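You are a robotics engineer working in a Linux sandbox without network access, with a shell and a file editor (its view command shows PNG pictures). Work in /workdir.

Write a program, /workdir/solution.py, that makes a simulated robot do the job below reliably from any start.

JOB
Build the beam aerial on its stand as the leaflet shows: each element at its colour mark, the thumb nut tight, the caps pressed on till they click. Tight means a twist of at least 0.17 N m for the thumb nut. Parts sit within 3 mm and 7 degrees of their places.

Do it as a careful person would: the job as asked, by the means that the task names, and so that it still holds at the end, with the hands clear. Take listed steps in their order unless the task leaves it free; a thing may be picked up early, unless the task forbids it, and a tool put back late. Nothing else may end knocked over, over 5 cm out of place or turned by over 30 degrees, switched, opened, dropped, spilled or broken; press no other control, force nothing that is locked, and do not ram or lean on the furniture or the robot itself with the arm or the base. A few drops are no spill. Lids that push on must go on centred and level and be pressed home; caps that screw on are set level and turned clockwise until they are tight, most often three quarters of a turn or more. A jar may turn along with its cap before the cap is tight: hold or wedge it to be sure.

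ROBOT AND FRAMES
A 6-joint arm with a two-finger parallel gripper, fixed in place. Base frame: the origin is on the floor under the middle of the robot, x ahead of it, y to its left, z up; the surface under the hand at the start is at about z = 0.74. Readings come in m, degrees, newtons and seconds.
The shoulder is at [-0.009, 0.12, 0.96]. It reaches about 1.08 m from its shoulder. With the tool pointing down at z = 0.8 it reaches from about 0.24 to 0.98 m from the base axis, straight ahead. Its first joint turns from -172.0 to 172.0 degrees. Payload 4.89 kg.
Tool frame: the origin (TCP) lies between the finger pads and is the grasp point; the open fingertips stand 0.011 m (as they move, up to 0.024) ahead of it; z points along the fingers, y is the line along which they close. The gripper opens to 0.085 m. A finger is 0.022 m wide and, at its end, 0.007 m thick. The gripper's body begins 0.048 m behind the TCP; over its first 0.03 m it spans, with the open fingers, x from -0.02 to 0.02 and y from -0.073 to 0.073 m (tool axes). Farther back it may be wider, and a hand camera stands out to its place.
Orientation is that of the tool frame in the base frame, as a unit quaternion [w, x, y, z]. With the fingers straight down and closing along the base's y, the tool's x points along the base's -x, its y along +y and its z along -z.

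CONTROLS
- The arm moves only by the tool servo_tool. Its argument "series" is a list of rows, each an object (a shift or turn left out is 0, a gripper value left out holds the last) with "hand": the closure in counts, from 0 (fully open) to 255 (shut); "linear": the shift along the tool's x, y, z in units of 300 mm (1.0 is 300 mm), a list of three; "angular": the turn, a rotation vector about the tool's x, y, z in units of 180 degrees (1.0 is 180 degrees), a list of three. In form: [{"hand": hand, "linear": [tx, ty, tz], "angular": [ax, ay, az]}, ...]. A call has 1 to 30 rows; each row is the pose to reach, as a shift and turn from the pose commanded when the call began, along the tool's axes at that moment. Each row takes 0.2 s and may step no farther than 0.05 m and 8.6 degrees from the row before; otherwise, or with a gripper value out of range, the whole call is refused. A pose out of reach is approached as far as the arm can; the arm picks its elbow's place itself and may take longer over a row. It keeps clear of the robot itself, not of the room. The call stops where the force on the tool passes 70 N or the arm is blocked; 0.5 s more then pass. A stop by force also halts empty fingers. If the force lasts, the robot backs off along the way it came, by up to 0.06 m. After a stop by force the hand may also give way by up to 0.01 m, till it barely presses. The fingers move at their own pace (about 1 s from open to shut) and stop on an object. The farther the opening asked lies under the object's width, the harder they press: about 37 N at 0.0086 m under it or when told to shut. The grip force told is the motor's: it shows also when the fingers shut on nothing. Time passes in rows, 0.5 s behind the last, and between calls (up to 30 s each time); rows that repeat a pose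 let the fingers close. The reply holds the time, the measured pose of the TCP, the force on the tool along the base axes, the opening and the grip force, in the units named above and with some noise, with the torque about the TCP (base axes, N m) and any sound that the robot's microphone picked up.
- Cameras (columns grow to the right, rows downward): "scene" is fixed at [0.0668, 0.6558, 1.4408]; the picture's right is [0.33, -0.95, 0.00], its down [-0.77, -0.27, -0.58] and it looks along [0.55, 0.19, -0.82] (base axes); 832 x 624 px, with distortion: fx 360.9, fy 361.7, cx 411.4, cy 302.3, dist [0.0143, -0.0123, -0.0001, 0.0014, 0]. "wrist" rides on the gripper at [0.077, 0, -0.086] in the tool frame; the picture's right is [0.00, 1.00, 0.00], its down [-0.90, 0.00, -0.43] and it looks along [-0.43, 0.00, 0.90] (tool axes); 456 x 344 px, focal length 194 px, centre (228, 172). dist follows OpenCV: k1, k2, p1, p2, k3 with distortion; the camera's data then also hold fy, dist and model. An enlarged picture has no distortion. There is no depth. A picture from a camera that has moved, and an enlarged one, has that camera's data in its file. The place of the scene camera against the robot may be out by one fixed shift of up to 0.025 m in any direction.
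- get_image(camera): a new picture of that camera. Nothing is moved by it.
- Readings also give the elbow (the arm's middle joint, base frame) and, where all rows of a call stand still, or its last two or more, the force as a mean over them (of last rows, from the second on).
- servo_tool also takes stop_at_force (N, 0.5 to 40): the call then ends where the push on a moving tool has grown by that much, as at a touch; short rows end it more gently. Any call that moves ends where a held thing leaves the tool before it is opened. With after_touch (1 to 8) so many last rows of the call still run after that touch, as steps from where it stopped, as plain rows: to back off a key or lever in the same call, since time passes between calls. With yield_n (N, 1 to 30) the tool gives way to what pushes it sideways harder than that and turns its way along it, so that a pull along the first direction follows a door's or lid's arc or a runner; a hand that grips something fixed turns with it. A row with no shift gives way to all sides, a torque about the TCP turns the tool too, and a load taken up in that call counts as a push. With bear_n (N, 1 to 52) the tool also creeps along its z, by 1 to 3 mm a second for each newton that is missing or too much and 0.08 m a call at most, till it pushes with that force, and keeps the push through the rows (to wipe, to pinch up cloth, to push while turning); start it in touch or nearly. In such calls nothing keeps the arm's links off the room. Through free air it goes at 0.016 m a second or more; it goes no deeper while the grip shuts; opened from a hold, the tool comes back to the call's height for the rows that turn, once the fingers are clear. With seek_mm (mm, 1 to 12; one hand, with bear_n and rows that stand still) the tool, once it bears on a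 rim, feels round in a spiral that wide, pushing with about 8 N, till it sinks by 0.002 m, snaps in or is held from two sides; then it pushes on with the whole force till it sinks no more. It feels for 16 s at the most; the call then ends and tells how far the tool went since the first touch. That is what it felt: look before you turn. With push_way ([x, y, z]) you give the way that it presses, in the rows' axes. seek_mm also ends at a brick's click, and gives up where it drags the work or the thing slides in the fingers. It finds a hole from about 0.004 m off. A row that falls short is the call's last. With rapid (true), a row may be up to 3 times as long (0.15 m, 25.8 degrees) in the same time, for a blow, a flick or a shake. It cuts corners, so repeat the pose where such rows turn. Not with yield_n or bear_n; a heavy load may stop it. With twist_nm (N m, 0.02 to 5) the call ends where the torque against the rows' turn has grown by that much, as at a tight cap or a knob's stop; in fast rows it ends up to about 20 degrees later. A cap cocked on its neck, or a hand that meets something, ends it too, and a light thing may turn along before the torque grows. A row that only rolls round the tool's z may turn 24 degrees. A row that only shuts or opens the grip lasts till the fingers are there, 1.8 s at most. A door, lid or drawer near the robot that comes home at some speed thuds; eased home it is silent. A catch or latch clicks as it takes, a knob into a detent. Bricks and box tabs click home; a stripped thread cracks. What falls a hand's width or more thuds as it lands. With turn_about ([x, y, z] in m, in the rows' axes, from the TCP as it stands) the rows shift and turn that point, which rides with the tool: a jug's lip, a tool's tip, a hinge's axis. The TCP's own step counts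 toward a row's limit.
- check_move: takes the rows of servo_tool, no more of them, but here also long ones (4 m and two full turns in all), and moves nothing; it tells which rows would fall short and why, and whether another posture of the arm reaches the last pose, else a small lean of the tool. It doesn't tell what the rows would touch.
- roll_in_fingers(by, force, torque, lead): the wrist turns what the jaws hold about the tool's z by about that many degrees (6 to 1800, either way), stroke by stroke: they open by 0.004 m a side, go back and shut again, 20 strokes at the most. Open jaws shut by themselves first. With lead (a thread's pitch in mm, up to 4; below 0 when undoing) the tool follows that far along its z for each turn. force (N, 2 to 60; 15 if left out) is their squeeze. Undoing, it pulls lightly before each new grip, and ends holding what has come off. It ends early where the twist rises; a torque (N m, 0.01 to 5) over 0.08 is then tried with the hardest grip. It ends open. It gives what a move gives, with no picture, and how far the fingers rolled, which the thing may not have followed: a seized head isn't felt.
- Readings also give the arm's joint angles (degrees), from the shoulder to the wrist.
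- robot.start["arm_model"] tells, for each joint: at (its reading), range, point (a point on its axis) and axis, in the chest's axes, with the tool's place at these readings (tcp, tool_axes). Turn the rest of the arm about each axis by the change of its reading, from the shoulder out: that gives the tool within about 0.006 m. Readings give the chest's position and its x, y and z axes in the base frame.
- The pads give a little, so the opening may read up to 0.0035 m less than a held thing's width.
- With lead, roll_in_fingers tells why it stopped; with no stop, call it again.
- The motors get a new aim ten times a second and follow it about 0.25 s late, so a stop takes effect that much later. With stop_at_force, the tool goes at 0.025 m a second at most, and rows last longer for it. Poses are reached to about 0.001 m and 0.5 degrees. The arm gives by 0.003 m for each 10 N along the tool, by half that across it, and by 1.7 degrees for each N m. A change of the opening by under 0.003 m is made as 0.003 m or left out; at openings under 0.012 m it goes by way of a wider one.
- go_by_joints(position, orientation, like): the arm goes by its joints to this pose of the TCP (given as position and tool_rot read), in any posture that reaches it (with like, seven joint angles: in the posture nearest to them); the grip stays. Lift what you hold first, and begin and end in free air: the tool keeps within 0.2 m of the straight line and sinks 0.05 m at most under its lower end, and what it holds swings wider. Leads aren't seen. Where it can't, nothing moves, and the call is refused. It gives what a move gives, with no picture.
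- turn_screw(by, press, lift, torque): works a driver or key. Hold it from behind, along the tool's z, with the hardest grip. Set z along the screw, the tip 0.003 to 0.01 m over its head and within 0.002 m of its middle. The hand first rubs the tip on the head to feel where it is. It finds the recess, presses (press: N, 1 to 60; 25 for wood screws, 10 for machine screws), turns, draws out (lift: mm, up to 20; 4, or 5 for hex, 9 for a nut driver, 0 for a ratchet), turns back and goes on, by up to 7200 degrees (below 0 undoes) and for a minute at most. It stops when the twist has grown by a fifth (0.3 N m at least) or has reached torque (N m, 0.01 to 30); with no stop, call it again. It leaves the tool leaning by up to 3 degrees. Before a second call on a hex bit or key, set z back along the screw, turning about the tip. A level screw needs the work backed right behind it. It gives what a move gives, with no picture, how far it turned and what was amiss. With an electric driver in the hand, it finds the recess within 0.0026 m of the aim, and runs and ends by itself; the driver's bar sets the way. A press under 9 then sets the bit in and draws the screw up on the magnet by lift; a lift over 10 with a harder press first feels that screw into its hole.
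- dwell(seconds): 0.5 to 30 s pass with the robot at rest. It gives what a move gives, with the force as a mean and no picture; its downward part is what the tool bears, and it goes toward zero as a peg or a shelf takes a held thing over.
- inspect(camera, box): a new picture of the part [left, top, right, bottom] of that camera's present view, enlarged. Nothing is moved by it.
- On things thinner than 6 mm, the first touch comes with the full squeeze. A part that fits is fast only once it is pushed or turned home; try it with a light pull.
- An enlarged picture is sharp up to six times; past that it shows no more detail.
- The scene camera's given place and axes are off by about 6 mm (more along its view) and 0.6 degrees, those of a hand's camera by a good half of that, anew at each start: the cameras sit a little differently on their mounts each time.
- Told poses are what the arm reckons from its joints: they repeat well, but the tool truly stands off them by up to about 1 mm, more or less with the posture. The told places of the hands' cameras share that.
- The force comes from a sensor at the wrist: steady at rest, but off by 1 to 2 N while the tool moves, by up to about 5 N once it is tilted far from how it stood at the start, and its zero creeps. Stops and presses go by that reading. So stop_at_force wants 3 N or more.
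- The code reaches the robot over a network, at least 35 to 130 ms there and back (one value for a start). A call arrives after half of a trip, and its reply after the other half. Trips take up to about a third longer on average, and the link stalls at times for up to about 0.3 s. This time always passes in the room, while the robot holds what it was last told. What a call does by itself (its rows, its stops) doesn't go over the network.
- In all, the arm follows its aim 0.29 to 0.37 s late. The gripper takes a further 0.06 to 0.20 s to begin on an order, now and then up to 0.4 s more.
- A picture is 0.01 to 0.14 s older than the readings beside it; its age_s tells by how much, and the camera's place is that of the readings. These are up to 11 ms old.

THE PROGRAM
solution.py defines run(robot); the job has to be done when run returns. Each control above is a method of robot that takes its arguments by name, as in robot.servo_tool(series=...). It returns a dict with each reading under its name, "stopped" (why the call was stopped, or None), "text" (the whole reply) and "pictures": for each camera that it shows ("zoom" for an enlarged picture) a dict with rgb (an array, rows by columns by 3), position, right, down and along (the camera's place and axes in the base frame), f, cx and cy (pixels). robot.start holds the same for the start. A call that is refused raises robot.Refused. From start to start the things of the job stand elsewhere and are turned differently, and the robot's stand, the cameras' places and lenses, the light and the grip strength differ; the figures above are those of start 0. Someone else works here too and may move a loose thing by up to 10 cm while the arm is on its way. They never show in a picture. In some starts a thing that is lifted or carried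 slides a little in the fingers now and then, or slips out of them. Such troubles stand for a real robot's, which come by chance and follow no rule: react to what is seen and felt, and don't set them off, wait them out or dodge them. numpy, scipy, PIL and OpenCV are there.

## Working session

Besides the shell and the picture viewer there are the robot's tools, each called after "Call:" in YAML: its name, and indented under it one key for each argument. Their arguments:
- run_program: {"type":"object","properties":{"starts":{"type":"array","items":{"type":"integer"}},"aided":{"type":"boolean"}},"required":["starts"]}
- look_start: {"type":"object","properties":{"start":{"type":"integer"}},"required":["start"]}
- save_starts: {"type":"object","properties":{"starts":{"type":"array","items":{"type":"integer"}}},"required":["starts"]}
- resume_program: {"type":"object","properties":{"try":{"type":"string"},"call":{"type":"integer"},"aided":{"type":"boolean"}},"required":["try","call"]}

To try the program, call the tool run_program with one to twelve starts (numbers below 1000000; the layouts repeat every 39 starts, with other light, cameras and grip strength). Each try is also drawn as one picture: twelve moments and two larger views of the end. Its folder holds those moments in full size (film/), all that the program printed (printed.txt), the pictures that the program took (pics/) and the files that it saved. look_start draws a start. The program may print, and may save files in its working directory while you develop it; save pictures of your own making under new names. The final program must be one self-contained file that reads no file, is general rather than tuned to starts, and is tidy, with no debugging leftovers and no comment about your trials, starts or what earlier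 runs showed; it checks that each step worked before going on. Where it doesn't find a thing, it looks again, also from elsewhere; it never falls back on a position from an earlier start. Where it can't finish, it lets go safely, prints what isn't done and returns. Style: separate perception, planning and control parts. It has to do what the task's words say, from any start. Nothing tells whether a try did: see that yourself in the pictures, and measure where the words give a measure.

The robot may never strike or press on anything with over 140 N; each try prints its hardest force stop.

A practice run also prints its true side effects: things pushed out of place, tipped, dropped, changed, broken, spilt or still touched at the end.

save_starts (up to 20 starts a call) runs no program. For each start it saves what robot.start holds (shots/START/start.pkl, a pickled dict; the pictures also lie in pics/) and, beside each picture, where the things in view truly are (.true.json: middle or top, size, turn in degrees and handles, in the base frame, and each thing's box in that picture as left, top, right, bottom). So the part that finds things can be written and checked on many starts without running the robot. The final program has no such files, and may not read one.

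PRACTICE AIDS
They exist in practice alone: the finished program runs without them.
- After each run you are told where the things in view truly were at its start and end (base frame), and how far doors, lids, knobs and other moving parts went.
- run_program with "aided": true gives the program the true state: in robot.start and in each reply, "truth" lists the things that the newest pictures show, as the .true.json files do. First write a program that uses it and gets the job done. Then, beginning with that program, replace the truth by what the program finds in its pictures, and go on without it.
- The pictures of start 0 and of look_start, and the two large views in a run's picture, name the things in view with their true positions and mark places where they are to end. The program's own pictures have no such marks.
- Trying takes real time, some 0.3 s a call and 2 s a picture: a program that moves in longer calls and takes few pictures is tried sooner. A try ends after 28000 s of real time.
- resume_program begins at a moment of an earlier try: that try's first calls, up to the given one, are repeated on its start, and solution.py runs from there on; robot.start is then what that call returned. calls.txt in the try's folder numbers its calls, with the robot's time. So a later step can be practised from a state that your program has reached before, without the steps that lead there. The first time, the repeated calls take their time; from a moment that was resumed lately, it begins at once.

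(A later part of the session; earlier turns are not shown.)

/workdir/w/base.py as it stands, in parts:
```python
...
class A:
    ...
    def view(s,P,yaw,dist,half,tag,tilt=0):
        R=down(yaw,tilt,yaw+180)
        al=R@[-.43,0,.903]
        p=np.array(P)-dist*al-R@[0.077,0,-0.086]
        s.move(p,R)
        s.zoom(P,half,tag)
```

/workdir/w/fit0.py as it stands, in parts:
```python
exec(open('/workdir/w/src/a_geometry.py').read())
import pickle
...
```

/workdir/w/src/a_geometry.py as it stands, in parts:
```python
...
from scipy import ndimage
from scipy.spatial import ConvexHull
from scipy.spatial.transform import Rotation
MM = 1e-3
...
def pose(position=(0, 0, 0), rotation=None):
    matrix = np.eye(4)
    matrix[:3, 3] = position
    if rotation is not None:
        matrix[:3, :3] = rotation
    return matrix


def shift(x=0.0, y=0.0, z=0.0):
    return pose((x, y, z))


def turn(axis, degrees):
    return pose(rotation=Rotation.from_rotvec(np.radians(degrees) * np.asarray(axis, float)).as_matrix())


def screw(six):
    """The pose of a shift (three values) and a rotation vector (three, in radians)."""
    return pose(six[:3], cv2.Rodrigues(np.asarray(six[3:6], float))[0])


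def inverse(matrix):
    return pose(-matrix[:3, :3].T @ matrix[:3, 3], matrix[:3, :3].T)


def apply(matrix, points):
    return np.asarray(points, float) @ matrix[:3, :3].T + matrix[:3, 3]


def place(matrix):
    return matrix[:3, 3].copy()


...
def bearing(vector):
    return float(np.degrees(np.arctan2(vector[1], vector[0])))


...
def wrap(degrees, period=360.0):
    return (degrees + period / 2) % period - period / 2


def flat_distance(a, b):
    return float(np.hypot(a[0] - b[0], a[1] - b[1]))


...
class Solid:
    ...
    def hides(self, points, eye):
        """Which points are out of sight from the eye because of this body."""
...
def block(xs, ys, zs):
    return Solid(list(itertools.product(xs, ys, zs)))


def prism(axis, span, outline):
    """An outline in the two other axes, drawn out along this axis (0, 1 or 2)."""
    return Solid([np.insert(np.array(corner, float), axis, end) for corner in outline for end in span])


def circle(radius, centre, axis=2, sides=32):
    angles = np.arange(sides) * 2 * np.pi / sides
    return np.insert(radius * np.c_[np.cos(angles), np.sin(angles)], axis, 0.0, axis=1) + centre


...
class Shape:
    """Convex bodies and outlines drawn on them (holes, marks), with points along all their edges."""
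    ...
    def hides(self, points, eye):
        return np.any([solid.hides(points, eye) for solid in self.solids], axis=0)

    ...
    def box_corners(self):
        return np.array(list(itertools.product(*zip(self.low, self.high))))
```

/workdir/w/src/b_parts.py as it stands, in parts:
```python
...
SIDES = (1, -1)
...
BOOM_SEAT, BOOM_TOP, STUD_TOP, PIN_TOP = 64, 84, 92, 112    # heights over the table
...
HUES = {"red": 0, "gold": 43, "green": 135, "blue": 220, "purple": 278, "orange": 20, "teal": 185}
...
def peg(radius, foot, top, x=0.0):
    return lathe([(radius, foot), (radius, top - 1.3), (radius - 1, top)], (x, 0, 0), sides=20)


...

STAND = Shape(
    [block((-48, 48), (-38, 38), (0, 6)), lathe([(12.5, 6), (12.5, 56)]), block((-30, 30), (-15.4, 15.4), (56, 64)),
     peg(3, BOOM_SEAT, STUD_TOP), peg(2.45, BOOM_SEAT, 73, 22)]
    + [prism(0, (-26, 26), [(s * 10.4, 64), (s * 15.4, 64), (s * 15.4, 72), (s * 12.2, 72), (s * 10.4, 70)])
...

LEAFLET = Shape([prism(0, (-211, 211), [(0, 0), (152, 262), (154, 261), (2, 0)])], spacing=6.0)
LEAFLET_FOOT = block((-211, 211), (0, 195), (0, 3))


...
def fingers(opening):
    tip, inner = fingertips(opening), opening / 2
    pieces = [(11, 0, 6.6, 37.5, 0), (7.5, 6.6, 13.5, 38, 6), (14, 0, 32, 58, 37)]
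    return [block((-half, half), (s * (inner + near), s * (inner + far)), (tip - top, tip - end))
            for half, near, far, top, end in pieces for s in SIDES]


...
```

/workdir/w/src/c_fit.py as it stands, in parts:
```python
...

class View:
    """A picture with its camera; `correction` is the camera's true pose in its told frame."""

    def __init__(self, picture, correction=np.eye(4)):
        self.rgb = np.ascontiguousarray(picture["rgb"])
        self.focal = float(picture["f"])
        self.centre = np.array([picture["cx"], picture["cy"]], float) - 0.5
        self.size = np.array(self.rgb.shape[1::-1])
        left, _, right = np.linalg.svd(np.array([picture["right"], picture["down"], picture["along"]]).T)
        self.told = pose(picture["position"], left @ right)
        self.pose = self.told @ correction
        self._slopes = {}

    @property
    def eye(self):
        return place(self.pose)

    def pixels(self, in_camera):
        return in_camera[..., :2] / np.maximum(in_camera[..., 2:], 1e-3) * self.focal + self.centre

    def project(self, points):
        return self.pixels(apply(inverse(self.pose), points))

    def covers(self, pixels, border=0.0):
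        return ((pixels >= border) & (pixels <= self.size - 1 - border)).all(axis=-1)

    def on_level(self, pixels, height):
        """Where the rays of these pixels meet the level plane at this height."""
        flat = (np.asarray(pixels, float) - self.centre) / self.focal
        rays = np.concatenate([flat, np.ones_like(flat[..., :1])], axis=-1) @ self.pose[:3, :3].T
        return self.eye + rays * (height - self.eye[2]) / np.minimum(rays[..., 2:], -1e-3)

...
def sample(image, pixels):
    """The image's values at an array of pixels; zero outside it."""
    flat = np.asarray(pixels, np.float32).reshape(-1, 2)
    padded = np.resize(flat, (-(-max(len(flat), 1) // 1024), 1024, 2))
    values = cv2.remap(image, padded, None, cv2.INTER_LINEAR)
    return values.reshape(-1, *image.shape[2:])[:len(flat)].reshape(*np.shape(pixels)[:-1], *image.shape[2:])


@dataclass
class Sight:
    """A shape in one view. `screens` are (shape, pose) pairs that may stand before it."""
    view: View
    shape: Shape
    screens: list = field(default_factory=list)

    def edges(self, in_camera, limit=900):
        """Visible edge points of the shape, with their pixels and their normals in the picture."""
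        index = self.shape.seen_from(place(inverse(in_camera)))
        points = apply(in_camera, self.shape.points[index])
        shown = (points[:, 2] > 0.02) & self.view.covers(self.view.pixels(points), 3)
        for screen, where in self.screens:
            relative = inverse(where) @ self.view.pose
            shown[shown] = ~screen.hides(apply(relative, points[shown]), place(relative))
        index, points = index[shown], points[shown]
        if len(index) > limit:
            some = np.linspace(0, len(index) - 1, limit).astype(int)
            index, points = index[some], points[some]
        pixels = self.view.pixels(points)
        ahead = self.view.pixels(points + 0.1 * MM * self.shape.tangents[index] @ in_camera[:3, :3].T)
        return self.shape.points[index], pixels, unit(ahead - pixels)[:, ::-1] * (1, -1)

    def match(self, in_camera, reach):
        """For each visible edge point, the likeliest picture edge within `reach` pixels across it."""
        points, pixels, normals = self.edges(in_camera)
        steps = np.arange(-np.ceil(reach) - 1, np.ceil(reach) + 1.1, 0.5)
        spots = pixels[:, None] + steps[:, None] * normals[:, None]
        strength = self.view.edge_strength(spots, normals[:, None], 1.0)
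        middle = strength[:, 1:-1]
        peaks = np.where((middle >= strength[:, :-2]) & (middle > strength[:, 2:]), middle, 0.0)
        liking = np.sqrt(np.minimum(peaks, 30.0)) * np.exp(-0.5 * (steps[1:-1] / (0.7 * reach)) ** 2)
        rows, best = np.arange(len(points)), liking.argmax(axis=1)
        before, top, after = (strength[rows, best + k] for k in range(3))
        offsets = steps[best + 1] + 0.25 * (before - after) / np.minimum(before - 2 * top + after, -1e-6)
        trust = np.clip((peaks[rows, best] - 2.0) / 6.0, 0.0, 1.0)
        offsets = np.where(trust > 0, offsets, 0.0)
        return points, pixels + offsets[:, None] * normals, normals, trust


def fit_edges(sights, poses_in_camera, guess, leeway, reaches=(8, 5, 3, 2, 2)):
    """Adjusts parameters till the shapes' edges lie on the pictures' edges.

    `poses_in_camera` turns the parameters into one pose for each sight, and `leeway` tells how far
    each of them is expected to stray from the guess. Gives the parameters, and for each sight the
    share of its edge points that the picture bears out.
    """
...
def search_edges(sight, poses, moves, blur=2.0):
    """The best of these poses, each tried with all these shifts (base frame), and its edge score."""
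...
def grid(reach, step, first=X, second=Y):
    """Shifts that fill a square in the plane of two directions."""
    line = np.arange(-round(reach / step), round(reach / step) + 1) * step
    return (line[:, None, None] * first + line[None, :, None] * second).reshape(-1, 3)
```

View /workdir/w/v.png

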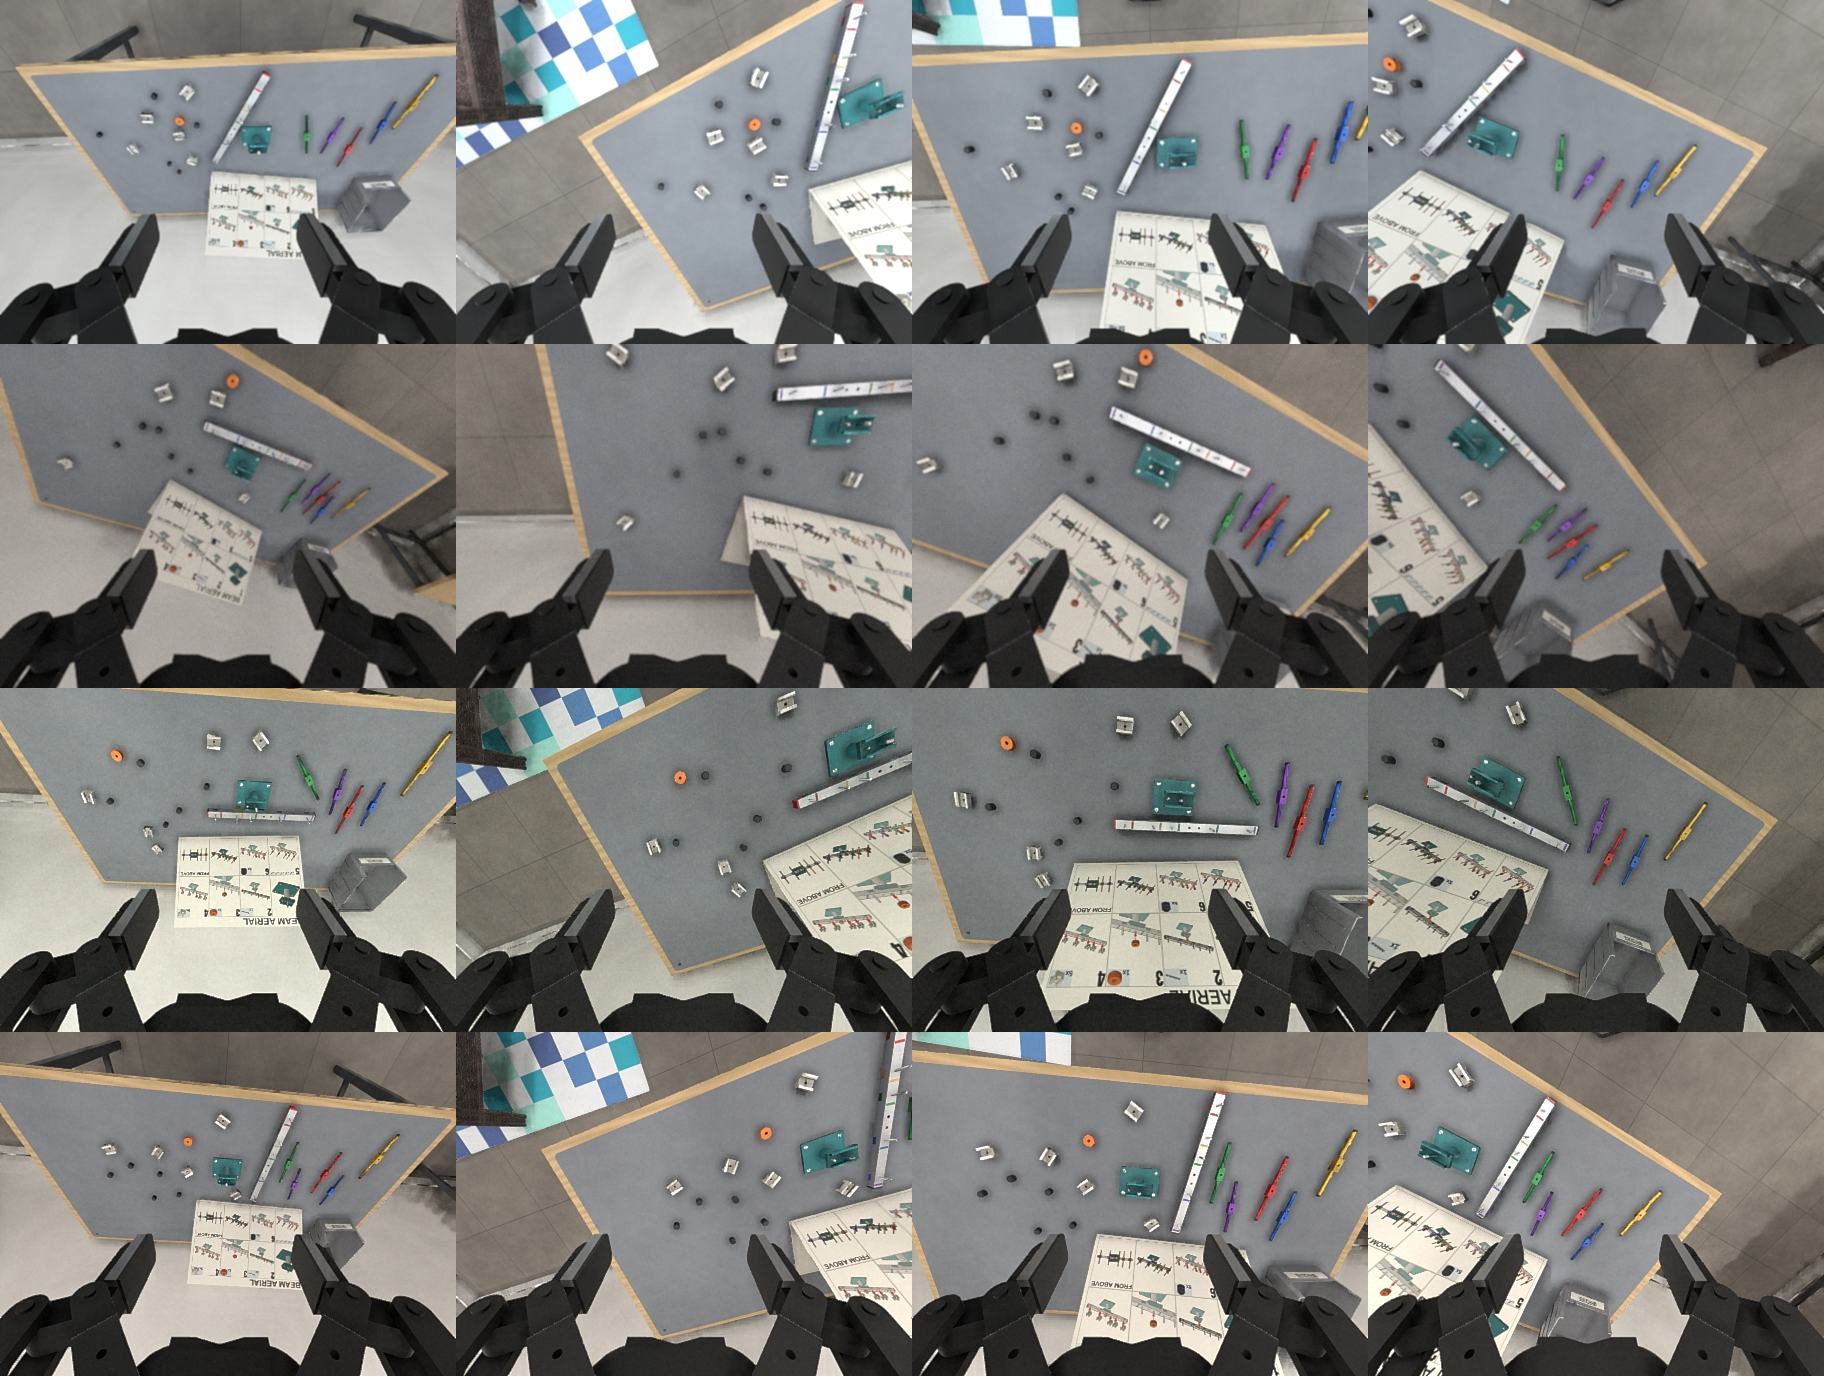

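```bash
cd /workdir; python - <<'EOF'
import re
s=open('w/src/c_fit.py').read()
old=s[s.index('class View:'):s.index('    @property\n    def eye')]
new='''@dataclass
class Mounting:
    """How the hand's camera sits, against what its pictures tell of it."""
    told: np.ndarray                                            # its told pose on the tool
    drift: np.ndarray = field(default_factory=lambda: np.zeros(3))    # of told places, base frame
    correction: np.ndarray = field(default_factory=pose)        # its true pose in the told one
    lens: float = 1.0                                           # true focal length over told

    @property
    def on_tool(self):
        return self.told @ self.correction


def told_pose(picture):
    left, _, right = np.linalg.svd(np.array([picture["right"], picture["down"], picture["along"]]).T)
    return pose(picture["position"], left @ right)


class View:
    """A picture of the hand's camera, with the poses of camera and tool when it was taken."""

    def __init__(self, picture, mounting, opening):
        self.rgb = np.ascontiguousarray(picture["rgb"])
        self.focal = picture["f"] * mounting.lens
        self.centre = np.array([picture["cx"], picture["cy"]], float) - 0.5
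        self.size = np.array(self.rgb.shape[1::-1])
        self.pose = pose(-mounting.drift) @ told_pose(picture) @ mounting.correction
        self.tool = self.pose @ inverse(mounting.on_tool)
        self.hand = [(solid, self.tool) for solid in fingers(round(opening / MM)) + HAND_BODY[:2]]
        self._slopes = {}

'''
s=s.replace(old,new)
s=s.replace('''    def on_level(self''','''    def shows(self, points, screens=()):
        """Which points are in the picture, hidden neither by the hand nor by these (body, pose) pairs."""
        in_camera = apply(inverse(self.pose), points)
        shown = (in_camera[:, 2] > 0.02) & self.covers(self.pixels(in_camera), 3)
        for body, where in [*self.hand, *screens]:
            to_body = inverse(where)
            shown[shown] = ~body.hides(apply(to_body, points[shown]), apply(to_body, self.eye))
        return shown

    def on_level(self''')
old=s[s.index('        shown = (points[:, 2] > 0.02)'):s.index('        index, points = index[shown]')]
s=s.replace(old,'        shown = self.view.shows(apply(self.view.pose, points), self.screens)\n')
open('w/src/c_fit.py','w').write(s)
EOF
cat > w/dev.py <<'EOF'
import glob,pickle,sys,time
for f in sorted(glob.glob('/workdir/w/src/[a-z]_*.py')): exec(compile(open(f).read(),f,'exec'))
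np.set_printoptions(suppress=True,precision=4,linewidth=170)
def load(run,name='shots.pkl'): return pickle.load(open(f'/workdir/runs/{run}/{name}','rb'))
def tile(ims,n,name='/workdir/w/v.png'):
    ims=list(ims)
    while len(ims)%n: ims.append(np.zeros_like(ims[0]))
    cv2.imwrite(name,np.vstack([np.hstack(ims[i:i+n]) for i in range(0,len(ims),n)]))
def overlay(v,items,sc=1):
    im=cv2.resize(v.rgb[:,:,::-1],None,fx=sc,fy=sc,interpolation=cv2.INTER_CUBIC)
    for it in items:
        shape,T=it[:2]
        s=Sight(v,shape,list(it[2]) if len(it)>2 else []); C=inverse(v.pose)@T
        pts,tg,n,tr=s.match(C,2); px=v.pixels(apply(C,pts)); m=np.abs(((px-tg)*n).sum(1))
        for u,ok in zip(px,(tr>0.3)&(m<1.3)): cv2.circle(im,tuple(np.round((u+0.5)*sc-0.5).astype(int).tolist()),0 if sc==1 else 1,(0,255,0) if ok else (0,0,255),-1)
    return im
EOF
cat > w/t9.py <<'EOF'
exec(open('/workdir/w/dev.py').read())
ims=[]
for s in (3,15):
    sh=load(f'008_start{s}')
    for k in (3,-1):
        x=sh[3]; m=Mounting(inverse(pose(x['p'],x['R']))@told_pose(x['pic']),correction=shift(z=0.008) if k==3 else pose())
        v=View(x['pic'],m,x['op'])
        uv=np.stack(np.meshgrid(np.arange(456),np.arange(344)),-1).reshape(-1,2)
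        ok=v.shows(v.on_level(uv,0.74)).reshape(344,456)
        im=v.rgb[:,:,::-1].copy(); im[~ok,2]+=90; ims.append(cv2.resize(im,None,fx=1.5,fy=1.5))
tile(ims,2)
EOF
python w/t9.py
```

```text
(no output)
```

View /workdir/w/v.png

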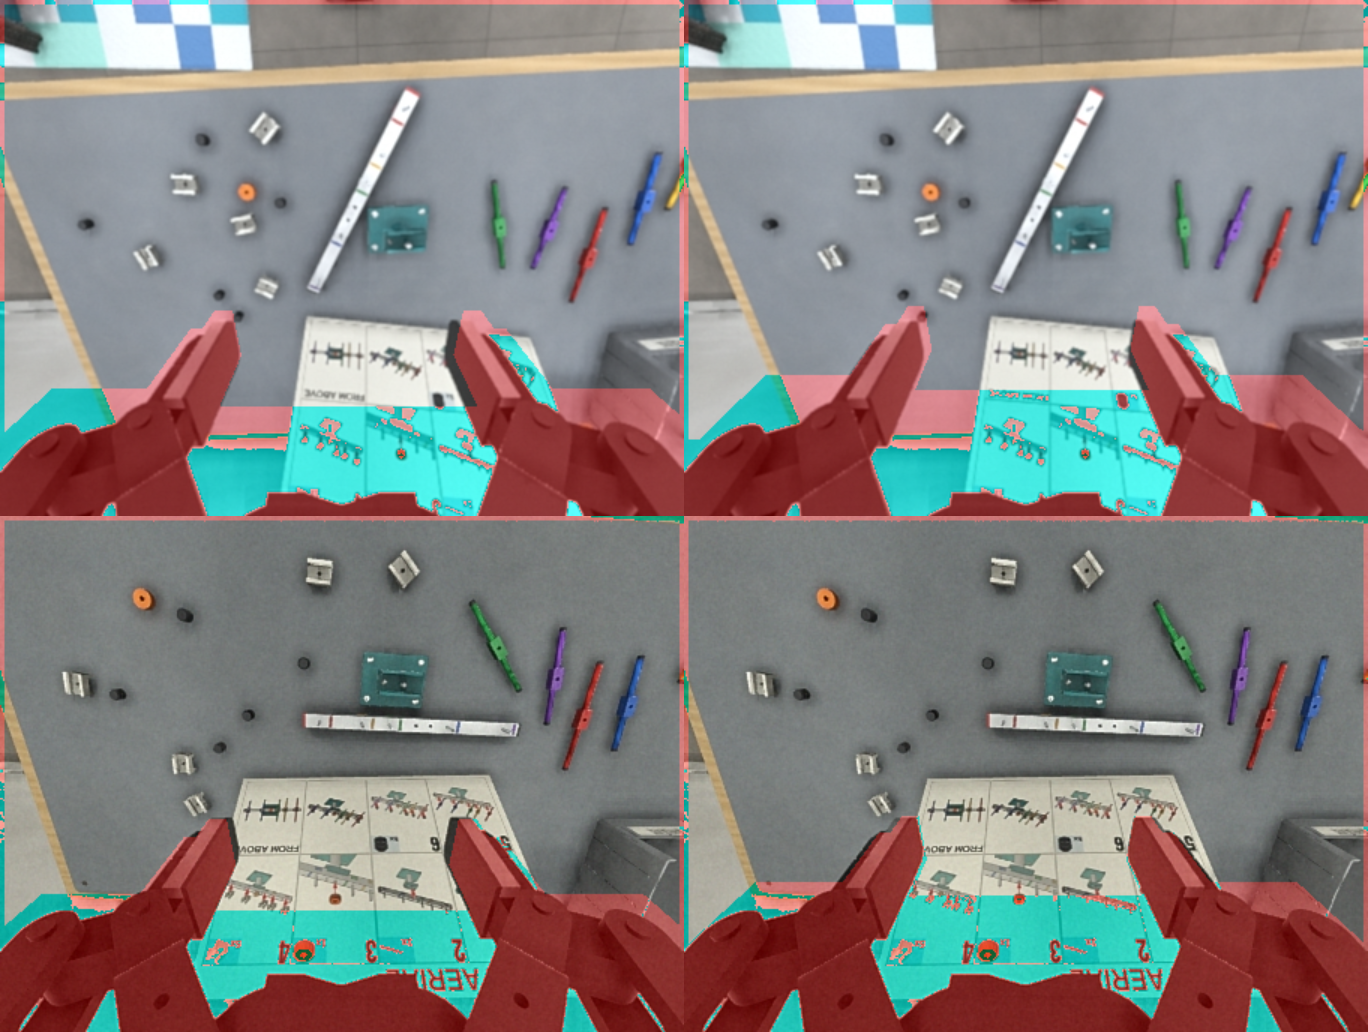

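```bash
cd /workdir; python - <<'EOF'
s=open('w/src/c_fit.py').read()
s=s.replace('''    def on_level(self''','''    def silhouette(self, screens, border=3):
        """The pixels that the hand and these (shape, pose) pairs cover, with a border round them."""
        mask = np.zeros(self.rgb.shape[:2], np.uint8)
        for solid, where in self.hand + [(solid, where) for shape, where in screens for solid in shape.solids]:
            corners = np.clip(self.project(apply(where, solid.corners)), -2e4, 2e4)
            cv2.fillConvexPoly(mask, cv2.convexHull(np.round(corners).astype(np.int32)), 1)
        return ndimage.binary_dilation(mask, iterations=border)

    def on_level(self''')
s+='''

def nudged(where, values):
    """A pose shifted along the base's axes (three values) and turned about the upright (radians)."""
    return pose(place(where) + values[:3], turn(Z, np.degrees(values[3]))[:3, :3] @ where[:3, :3])


def locate(sight, guess, reach, swing, rise=0.3 * MM):
    """Where a resting shape is, within `reach` and `swing` degrees of the guess, and its support."""
    to_camera = inverse(sight.view.pose)
    pixel = max(apply(to_camera, place(guess))[2], 0.05) / sight.view.focal
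    blur = np.ceil(max(2.0, reach / 14 / pixel))
    stride = np.degrees(2 * blur * pixel / np.abs(sight.shape.box_corners()).max())
    turns = np.linspace(-swing, swing, 2 * round(swing / stride) + 1) if swing > stride / 2 else [0.0]
    poses = [nudged(guess, np.array([0, 0, 0, np.radians(degrees)])) for degrees in turns]
    rough, _ = search_edges(sight, poses, grid(reach, blur * pixel), blur)
    if rough is None:
        return guess, 0.0
    values, support = fit_edges([sight], lambda trial: [to_camera @ nudged(rough, trial)], np.zeros(4),
                                (5 * MM, 5 * MM, rise, 0.1 if swing else 1e-6))
    return nudged(rough, values), support[0]


def calibrate(shots, stand, opening):
    """The camera's mounting and the stand's pose, from (tool pose, picture) pairs of the stand."""
    tools, told = np.array([tool for tool, _ in shots]), np.array([told_pose(picture) for _, picture in shots])
    turned = Rotation.from_matrix(tools[:, :3, :3].transpose(0, 2, 1) @ told[:, :3, :3]).mean().as_matrix()
    rows = [np.c_[camera[:3, :3] @ turned.T, np.eye(3)] for camera in told] + [np.c_[np.zeros((3, 3)), np.eye(3) / 20]]
    found = np.linalg.lstsq(np.vstack(rows), np.r_[(told - tools)[:, :3, 3].ravel(), 0, 0, 0], rcond=None)[0]
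    mounting = Mounting(pose(found[:3], turned), found[3:])
    sights = [Sight(View(picture, mounting, opening), STAND) for _, picture in shots]
    leeway = np.array([20 * MM] * 3 + [0.1] + [8 * MM] * 3 + [0.02] * 3 + [0.01])

    def in_cameras(values):
        lens = np.diag([1 + values[10], 1 + values[10], 1, 1]) @ inverse(screw(values[4:10]))
        return [lens @ inverse(sight.view.pose) @ nudged(stand, values) for sight in sights]

    singly = [locate(sight, stand, 18 * MM, 3, rise=10 * MM) for sight in sights]
    corners = STAND.box_corners()

    def misses(values):
        return np.concatenate([values / leeway] + [
            support * (sight.view.pixels(apply(where, corners)) - sight.view.project(apply(alone, corners))).ravel()
            for sight, where, (alone, support) in zip(sights, in_cameras(values), singly)])

    rough = least_squares(misses, np.zeros(len(leeway)), x_scale=leeway, loss="soft_l1").x
    values, support = fit_edges(sights, in_cameras, rough, leeway, (5, 3, 2, 2))
    mounting.correction, mounting.lens = screw(values[4:10]), 1 + values[10]
    stand = nudged(stand, values)
    views = [View(picture, mounting, opening) for _, picture in shots]

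    def pin_support(where):
        return np.mean([Sight(view, LOCATING_PIN, [(STAND, where)]).support(where) for view in views])

    return mounting, max((stand, stand @ turn(Z, 180)), key=pin_support), float(np.median(support))
'''
s=s.replace('''        return points, pixels + offsets[:, None] * normals, normals, trust
''','''        return points, pixels + offsets[:, None] * normals, normals, trust

    def support(self, where):
        """The share of the visible edge points that the picture bears out, for this pose."""
        points, targets, _, trust = self.match(inverse(self.view.pose) @ where, 2)
        if len(points) <= 10:
            return 0.0
        return float(np.mean(trust * (np.linalg.norm(self.view.project(apply(where, points)) - targets, axis=1) < 1.3)))
''')
open('w/src/c_fit.py','w').write(s)
s=open('w/src/a_geometry.py').read()
s=s.replace('from scipy.spatial import ConvexHull','from scipy.optimize import least_squares, linear_sum_assignment\nfrom scipy.spatial import ConvexHull')
open('w/src/a_geometry.py','w').write(s)
s=open('w/src/b_parts.py').read()
s=s.replace('''STAND = Shape(''','''LOCATING_PIN = Shape([peg(2.45, BOOM_SEAT, 73, 22)], spacing=0.3)
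STAND = Shape(''').replace("peg(3, BOOM_SEAT, STUD_TOP), peg(2.45, BOOM_SEAT, 73, 22)]","peg(3, BOOM_SEAT, STUD_TOP), *LOCATING_PIN.solids]")
s=s.replace('''LEAFLET = Shape([prism(0, (-211, 211), [(0, 0), (152, 262), (154, 261), (2, 0)])], spacing=6.0)
LEAFLET_FOOT = block((-211, 211), (0, 195), (0, 3))
''','''LEAFLET = Shape([block((-211, 211), (0, 303), (-2, 0))], spacing=6.0)   # x along its lower edge
LEAFLET_FOOT = Shape([block((-211, 211), (0, 195), (0, 2))], spacing=20.0)
LEAFLET_SLOPE = turn(X, 60)
''')
open('w/src/b_parts.py','w').write(s)
EOF
cat > w/src/d_survey.py <<'EOF'


# =============================================================================
# Perception 2: the camera, and what lies on the table
# =============================================================================

class Camera:
    """Takes pictures with the hand's camera."""

    def __init__(self, robot, arm):
        self.robot, self.arm = robot, arm
        self.sample = robot.start["pictures"]["wrist"]
        self.mounting = Mounting(inverse(arm.tool) @ told_pose(self.sample))

    def whole(self):
        return View(self.robot.get_image(camera="wrist")["pictures"]["wrist"], self.mounting, self.arm.opening)

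    def enlarge(self, points, margin):
        """An enlarged picture that holds these points and a margin (metres) round them."""
        size = np.array(self.sample["rgb"].shape[1::-1])
        in_camera = apply(inverse(self.arm.tool @ self.mounting.on_tool), points)
        scale = self.sample["f"] / np.maximum(in_camera[:, 2:], 0.03)
        pixels = in_camera[:, :2] * scale + (self.sample["cx"], self.sample["cy"])
        low, high = (pixels - margin * scale).min(axis=0), (pixels + margin * scale).max(axis=0)
        extent = size * np.clip(((high - low) / size).max(), 1 / 6, 1.0)
        corner = np.clip((low + high - extent) / 2, 0, size - extent)
        box = [int(round(value)) for value in (*corner, *(corner + extent))]
        return self.robot.inspect(camera="wrist", box=box)["pictures"]["zoom"]

    def close_up(self, shape, where, margin):
        picture = self.enlarge(apply(where, shape.box_corners()), margin)
        return View(picture, self.mounting, self.arm.opening)


def hue_and_saturation(colours):
    hsv = cv2.cvtColor(np.asarray(colours, np.float32).reshape(-1, 1, 3), cv2.COLOR_RGB2HSV)
    return hsv[:, 0, 0].reshape(colours.shape[:-1]), hsv[:, 0, 1].reshape(colours.shape[:-1])


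def colour_masks(tint):
    """For each colour of the kit, its pixels in a picture that is scaled to one on the table."""
    hue, saturation = hue_and_saturation(tint)
    lightness = tint.max(axis=2)
    nearest = np.argmin([np.abs(wrap(hue - value)) for value in HUES.values()], axis=0)
    vivid = (saturation > 0.35) & (lightness > 0.35)
    masks = {name: vivid & (nearest == index) for index, name in enumerate(HUES)}
    return {**masks, "white": ~vivid & (tint.min(axis=2) > 1.15), "black": ~vivid & (lightness < 0.62)}


@dataclass
class Blob:
    """A patch of one colour, as it would lie on a level plane."""
    centre: np.ndarray
    length: float
    width: float
    bearing: float


def blobs(view, mask, height):
    count, labels = cv2.connectedComponents(cv2.morphologyEx(mask.astype(np.uint8), cv2.MORPH_CLOSE, np.ones((3, 3))))
    found = []
    for label in range(1, count):
        pixels = np.argwhere(labels == label)[:, ::-1]
        if len(pixels) >= 6:
            points = view.on_level(pixels, height)[:, :2]
            centre, sides, angle = cv2.minAreaRect((points / MM).astype(np.float32))
            found.append(Blob(np.r_[np.array(centre) * MM, height], max(sides) * MM, min(sides) * MM,
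                              angle + 90 * (sides[1] > sides[0])))
    return sorted(found, key=lambda blob: -blob.length * blob.width)


class TableMap:
    """Which cells of the table's plane have been seen, and which of them as bare table."""
    CELL = 0.005

    def __init__(self, stand):
        line = np.arange(-0.9, 0.9, self.CELL)
        self.points = place(stand) + line[:, None, None] * X + line[None, :, None] * Y
        self.seen = np.zeros(self.points.shape[:2], bool)
        self.bare = self.seen.copy()
        self.known = np.abs(np.linalg.norm(self.points - place(stand), axis=2) - 0.1) < 0.04

    def read(self, view, hidden):
        """Enters a view. Gives its picture scaled to one on the table, and the table's extent in it."""
        ahead = apply(inverse(view.pose), self.points)[..., 2] > 0.05
        pixels = np.where(ahead[..., None], view.project(self.points), -10.0)
        open_cells = sample((~hidden).astype(np.float32), pixels) > 0.99
        seeds = np.round(pixels[open_cells & (self.known | self.bare)]).astype(int)[:, ::-1]
        smooth = cv2.GaussianBlur(view.rgb.astype(np.float32) + 1, (0, 0), 1.3)
        if len(seeds) < 50:
            return smooth, np.zeros(hidden.shape, bool)
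        tint = smooth / np.median(smooth[tuple(seeds.T)], axis=0)
        light = np.log(tint.mean(axis=2))
        even = (hue_and_saturation(tint)[1] < 0.07) & (np.abs(light) < 0.35) & ~hidden
        labels, _ = ndimage.label(even & (ndimage.morphological_gradient(light, 3) < 0.07))
        votes = np.bincount(labels[tuple(seeds.T)], minlength=2)
        table = np.isin(labels, 1 + np.flatnonzero(votes[1:] > 0.1 * votes[1:].max()))
        self.seen |= open_cells
        self.bare |= open_cells & (sample(table.astype(np.float32), pixels) > 0.5)
        weight = cv2.GaussianBlur(table.astype(np.float32), (0, 0), 15)[..., None] + 1e-3
        shading = (cv2.GaussianBlur(tint * table[..., None], (0, 0), 15) + 1e-3) / weight
        extent = np.zeros(hidden.shape, np.uint8)
        if table.any():
            cv2.fillConvexPoly(extent, cv2.convexHull(np.argwhere(table)[:, ::-1].astype(np.int32)), 1)
        sharp = cv2.GaussianBlur(view.rgb.astype(np.float32) + 1, (0, 0), 0.6)
        return tint * sharp / smooth / shading, (extent > 0) & ~hidden

    def rectangle(self, cells):
        """The pose and half sides of the smallest rectangle round these cells."""
        centre, sides, angle = cv2.minAreaRect((self.points[cells][:, :2] / MM).astype(np.float32))
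        return pose((*np.array(centre) * MM, self.points[0, 0, 2])) @ turn(Z, angle), np.array(sides) * MM / 2

    def top(self):
        return self.rectangle(ndimage.binary_opening(self.bare, iterations=3))

    def bulky(self):
        """Rectangles round what covers the table over more than any part of the kit does."""
        top, halves = self.top()
        inside = (np.abs(apply(inverse(top), self.points)[..., :2]) < halves - 0.02).all(axis=2)
        covered = ndimage.binary_opening(self.seen & ~self.bare & inside, np.ones((13, 13)))
        labels, count = ndimage.label(covered)
        return [self.rectangle(labels == label) for label in range(1, count + 1)]

    def room(self):
        """For each cell, how far it is to the nearest one that is not known as bare."""
        return ndimage.distance_transform_edt(self.bare) * self.CELL


def find_stand(camera, level):
    """The stand's pose, but for a half turn, if it is in view."""
    view = camera.whole()
    masks = colour_masks(cv2.GaussianBlur(view.rgb.astype(np.float32), (0, 0), 1.0) / np.median(view.rgb))
    best, best_support = None, 0.4
    for blob in blobs(view, masks["teal"] & ~view.silhouette([]), level + 0.02)[:8]:
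        if 0.05 < blob.width and blob.length < 0.25 and flat_distance(blob.centre, view.eye) < 0.8:
            guess = pose(blob.centre - 0.02 * Z)
            where, support = locate(Sight(camera.close_up(STAND, guess, 0.05), STAND), guess, 0.04, 90, 10 * MM)
            if support > best_support:
                best, best_support = where, support
    return best


def find_leaflet(view, stand):
    """The pose of the leaflet's lower edge: where pale paper within its outline meets darker table."""
    tint, _ = TableMap(stand).read(view, view.silhouette([]))
    paper = ndimage.binary_fill_holes(colour_masks(tint)["white"])
    paper = ndimage.binary_opening(paper, iterations=8)
    border = view.on_level(np.argwhere(paper & ~ndimage.binary_erosion(paper))[:, ::-1], stand[2, 3])
    border = border[np.linalg.norm(border - place(stand), axis=1) < 0.6]
    if not len(border):
        return None
    pale = cv2.GaussianBlur(np.clip((tint.min(axis=2) - 1) / 0.25, 0, 1), (0, 0), 1.0)
    rim = [(x, 0, 0, 1) for x in np.linspace(-200, 200, 21)]
    rim += [(side * 211, y, -side, 0) for side in SIDES for y in np.linspace(10, 90, 9)]
    inner, outer = (apply(LEAFLET_SLOPE, [(x + step * dx, y + step * dy, 0) for x, y, dx, dy in rim]) * MM
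                    for step in (7, -7))

    def contrast(degrees, places):
        inside, outside = (sample(pale, view.project(places[:, None] + apply(turn(Z, degrees), points)))
                           for points in (inner, outer))
        scores = (inside - outside).mean(axis=1)
        return scores.max(), degrees, places[scores.argmax()]

    facing = bearing(place(stand) - view.eye) - 90
    _, degrees, spot = max((contrast(facing + swing, border) for swing in range(-80, 81, 2)), key=lambda c: c[0])
    score, degrees, spot = max((contrast(degrees + swing / 2, spot + grid(0.015, 0.002)) for swing in range(-6, 7)),
                               key=lambda c: c[0])
    return pose(spot) @ turn(Z, degrees) if score > 0.35 else None
EOF
cat > w/t10.py <<'EOF'
exec(open('/workdir/w/dev.py').read())
ims=[]
ST={3:(257,140),1:(240,462-344),15:(255,797-688),22:(227,1172-1032)}
for s in (3,1,15,22):
    sh=load(f'008_start{s}')
    V=[View(x['pic'],Mounting(inverse(pose(x['p'],x['R']))@told_pose(x['pic']),correction=shift(z=0.005)),x['op']) for x in sh]
    stand=pose(V[1].on_level(ST[s],0.76)-0.02*Z)
    t=time.time(); L=find_leaflet(V[1],stand); print(time.time()-t,place(L))
    tm=TableMap(stand); scr=[(LEAFLET,L@LEAFLET_SLOPE),(LEAFLET_FOOT,L)]
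    for v in V[1:]:
        tint,ext=tm.read(v,v.silhouette(scr)); M=colour_masks(tint)
        im=overlay(v,scr[:1]); im[~ext]//=2
        col=dict(red=(0,0,255),gold=(0,255,255),green=(0,255,0),blue=(255,0,0),purple=(255,0,255),orange=(0,128,255),teal=(255,255,0),white=(255,255,255),black=(0,0,0))
        for k,m in M.items(): im[m&ext]=col[k]
        ims.append(im[:300])
    mp=np.dstack([tm.seen*80+tm.bare*120]*3).astype(np.uint8)
    for T,h in tm.bulky()+[tm.top()]:
        c=(apply(T,[(a*h[0],b*h[1],0) for a,b in((1,1),(1,-1),(-1,-1),(-1,1))])-tm.points[0,0])/tm.CELL
        cv2.polylines(mp,[np.round(c[:,1::-1]).astype(np.int32)],True,(0,0,255))
    ims.append(cv2.resize(mp,(300,300)))
cv2.imwrite('w/v.png',np.vstack([np.hstack(ims[i:i+5]) for i in range(0,20,5)]))
EOF
python w/t10.py
```

```text
0.16636252403259277 [0.6708 0.759  0.74  ]
0.15812087059020996 [ 0.8936 -0.3411  0.74  ]
0.18131089210510254 [0.587  0.6447 0.74  ]
0.16607928276062012 [0.6039 0.7735 0.74  ]Traceback (most recent call last):
  File "/workdir/w/t10.py", line 21, in <module>
    cv2.imwrite('w/v.png',np.vstack([np.hstack(ims[i:i+5]) for i in range(0,20,5)]))
                          ~~~~~~~~~^^^^^^^^^^^^^^^^^^^^^^^^^^^^^^^^^^^^^^^^^^^^^^^^
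    return _nx.concatenate(arrs, 0, dtype=dtype, casting=casting)
           ~~~~~~~~~~~~~~~^^^^^^^^^^^^^^^^^^^^^^^^^^^^^^^^^^^^^^^
ValueError: all the input array dimensions except for the concatenation axis must match exactly, but along dimension 1, the array at index 0 has size 2656 and the array at index 1 has size 2876
```

View /workdir/w/v.png

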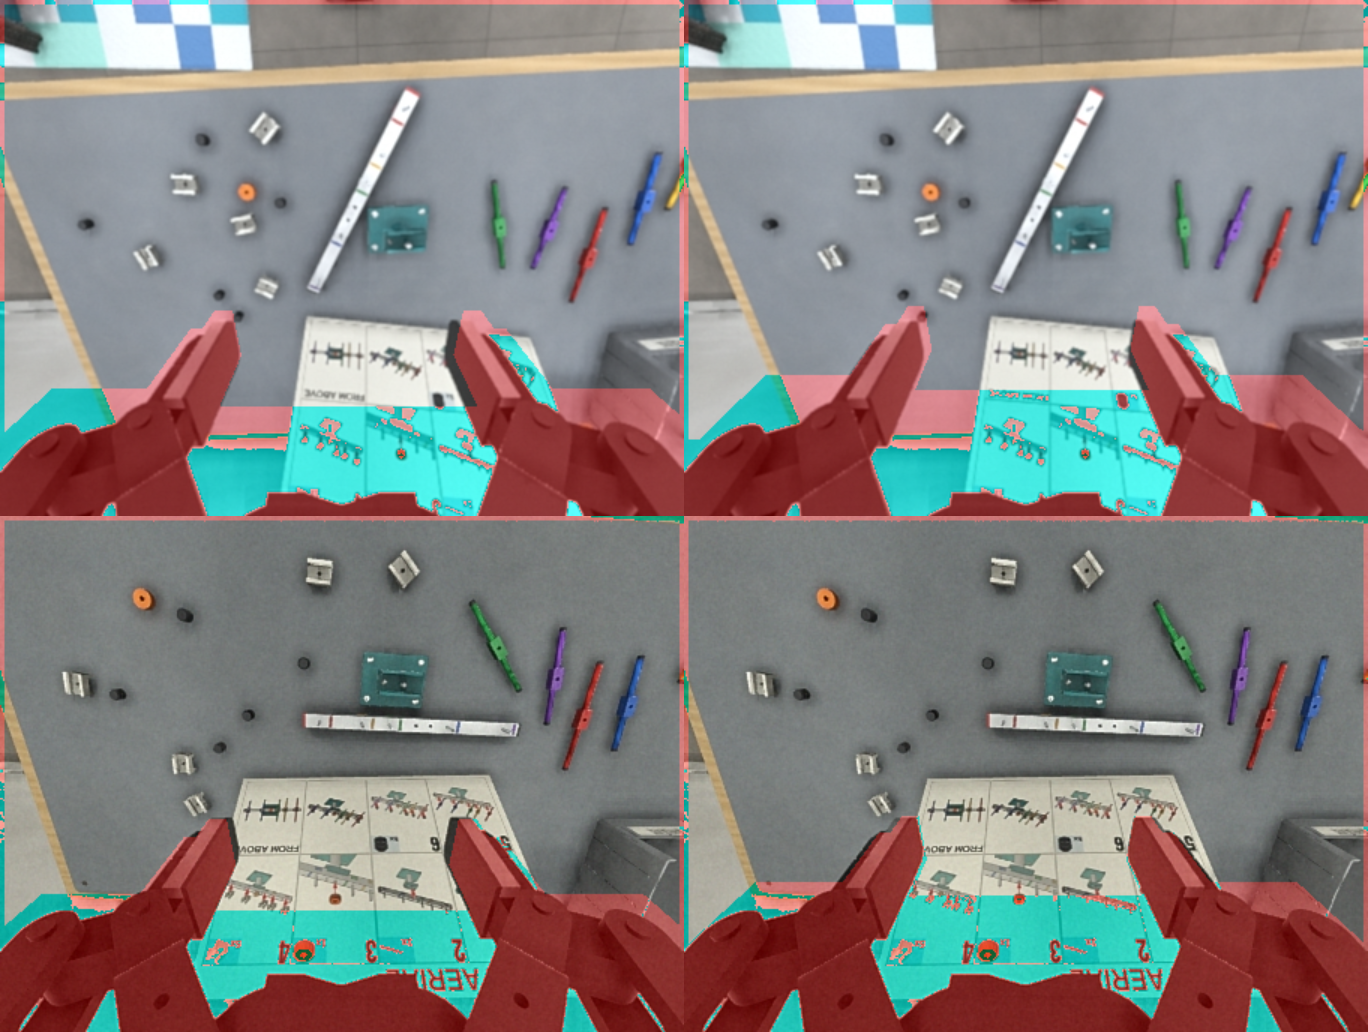

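```bash
cd /workdir; sed -i 's/for v in V\[1:\]:/for v in V[1:5]:/' w/t10.py; python w/t10.py
```

```text
0.1710338592529297 [0.6708 0.759  0.74  ]
0.16291117668151855 [ 0.8936 -0.3411  0.74  ]
0.1791820526123047 [0.587  0.6447 0.74  ]
0.16837072372436523 [0.6039 0.7735 0.74  ]
```

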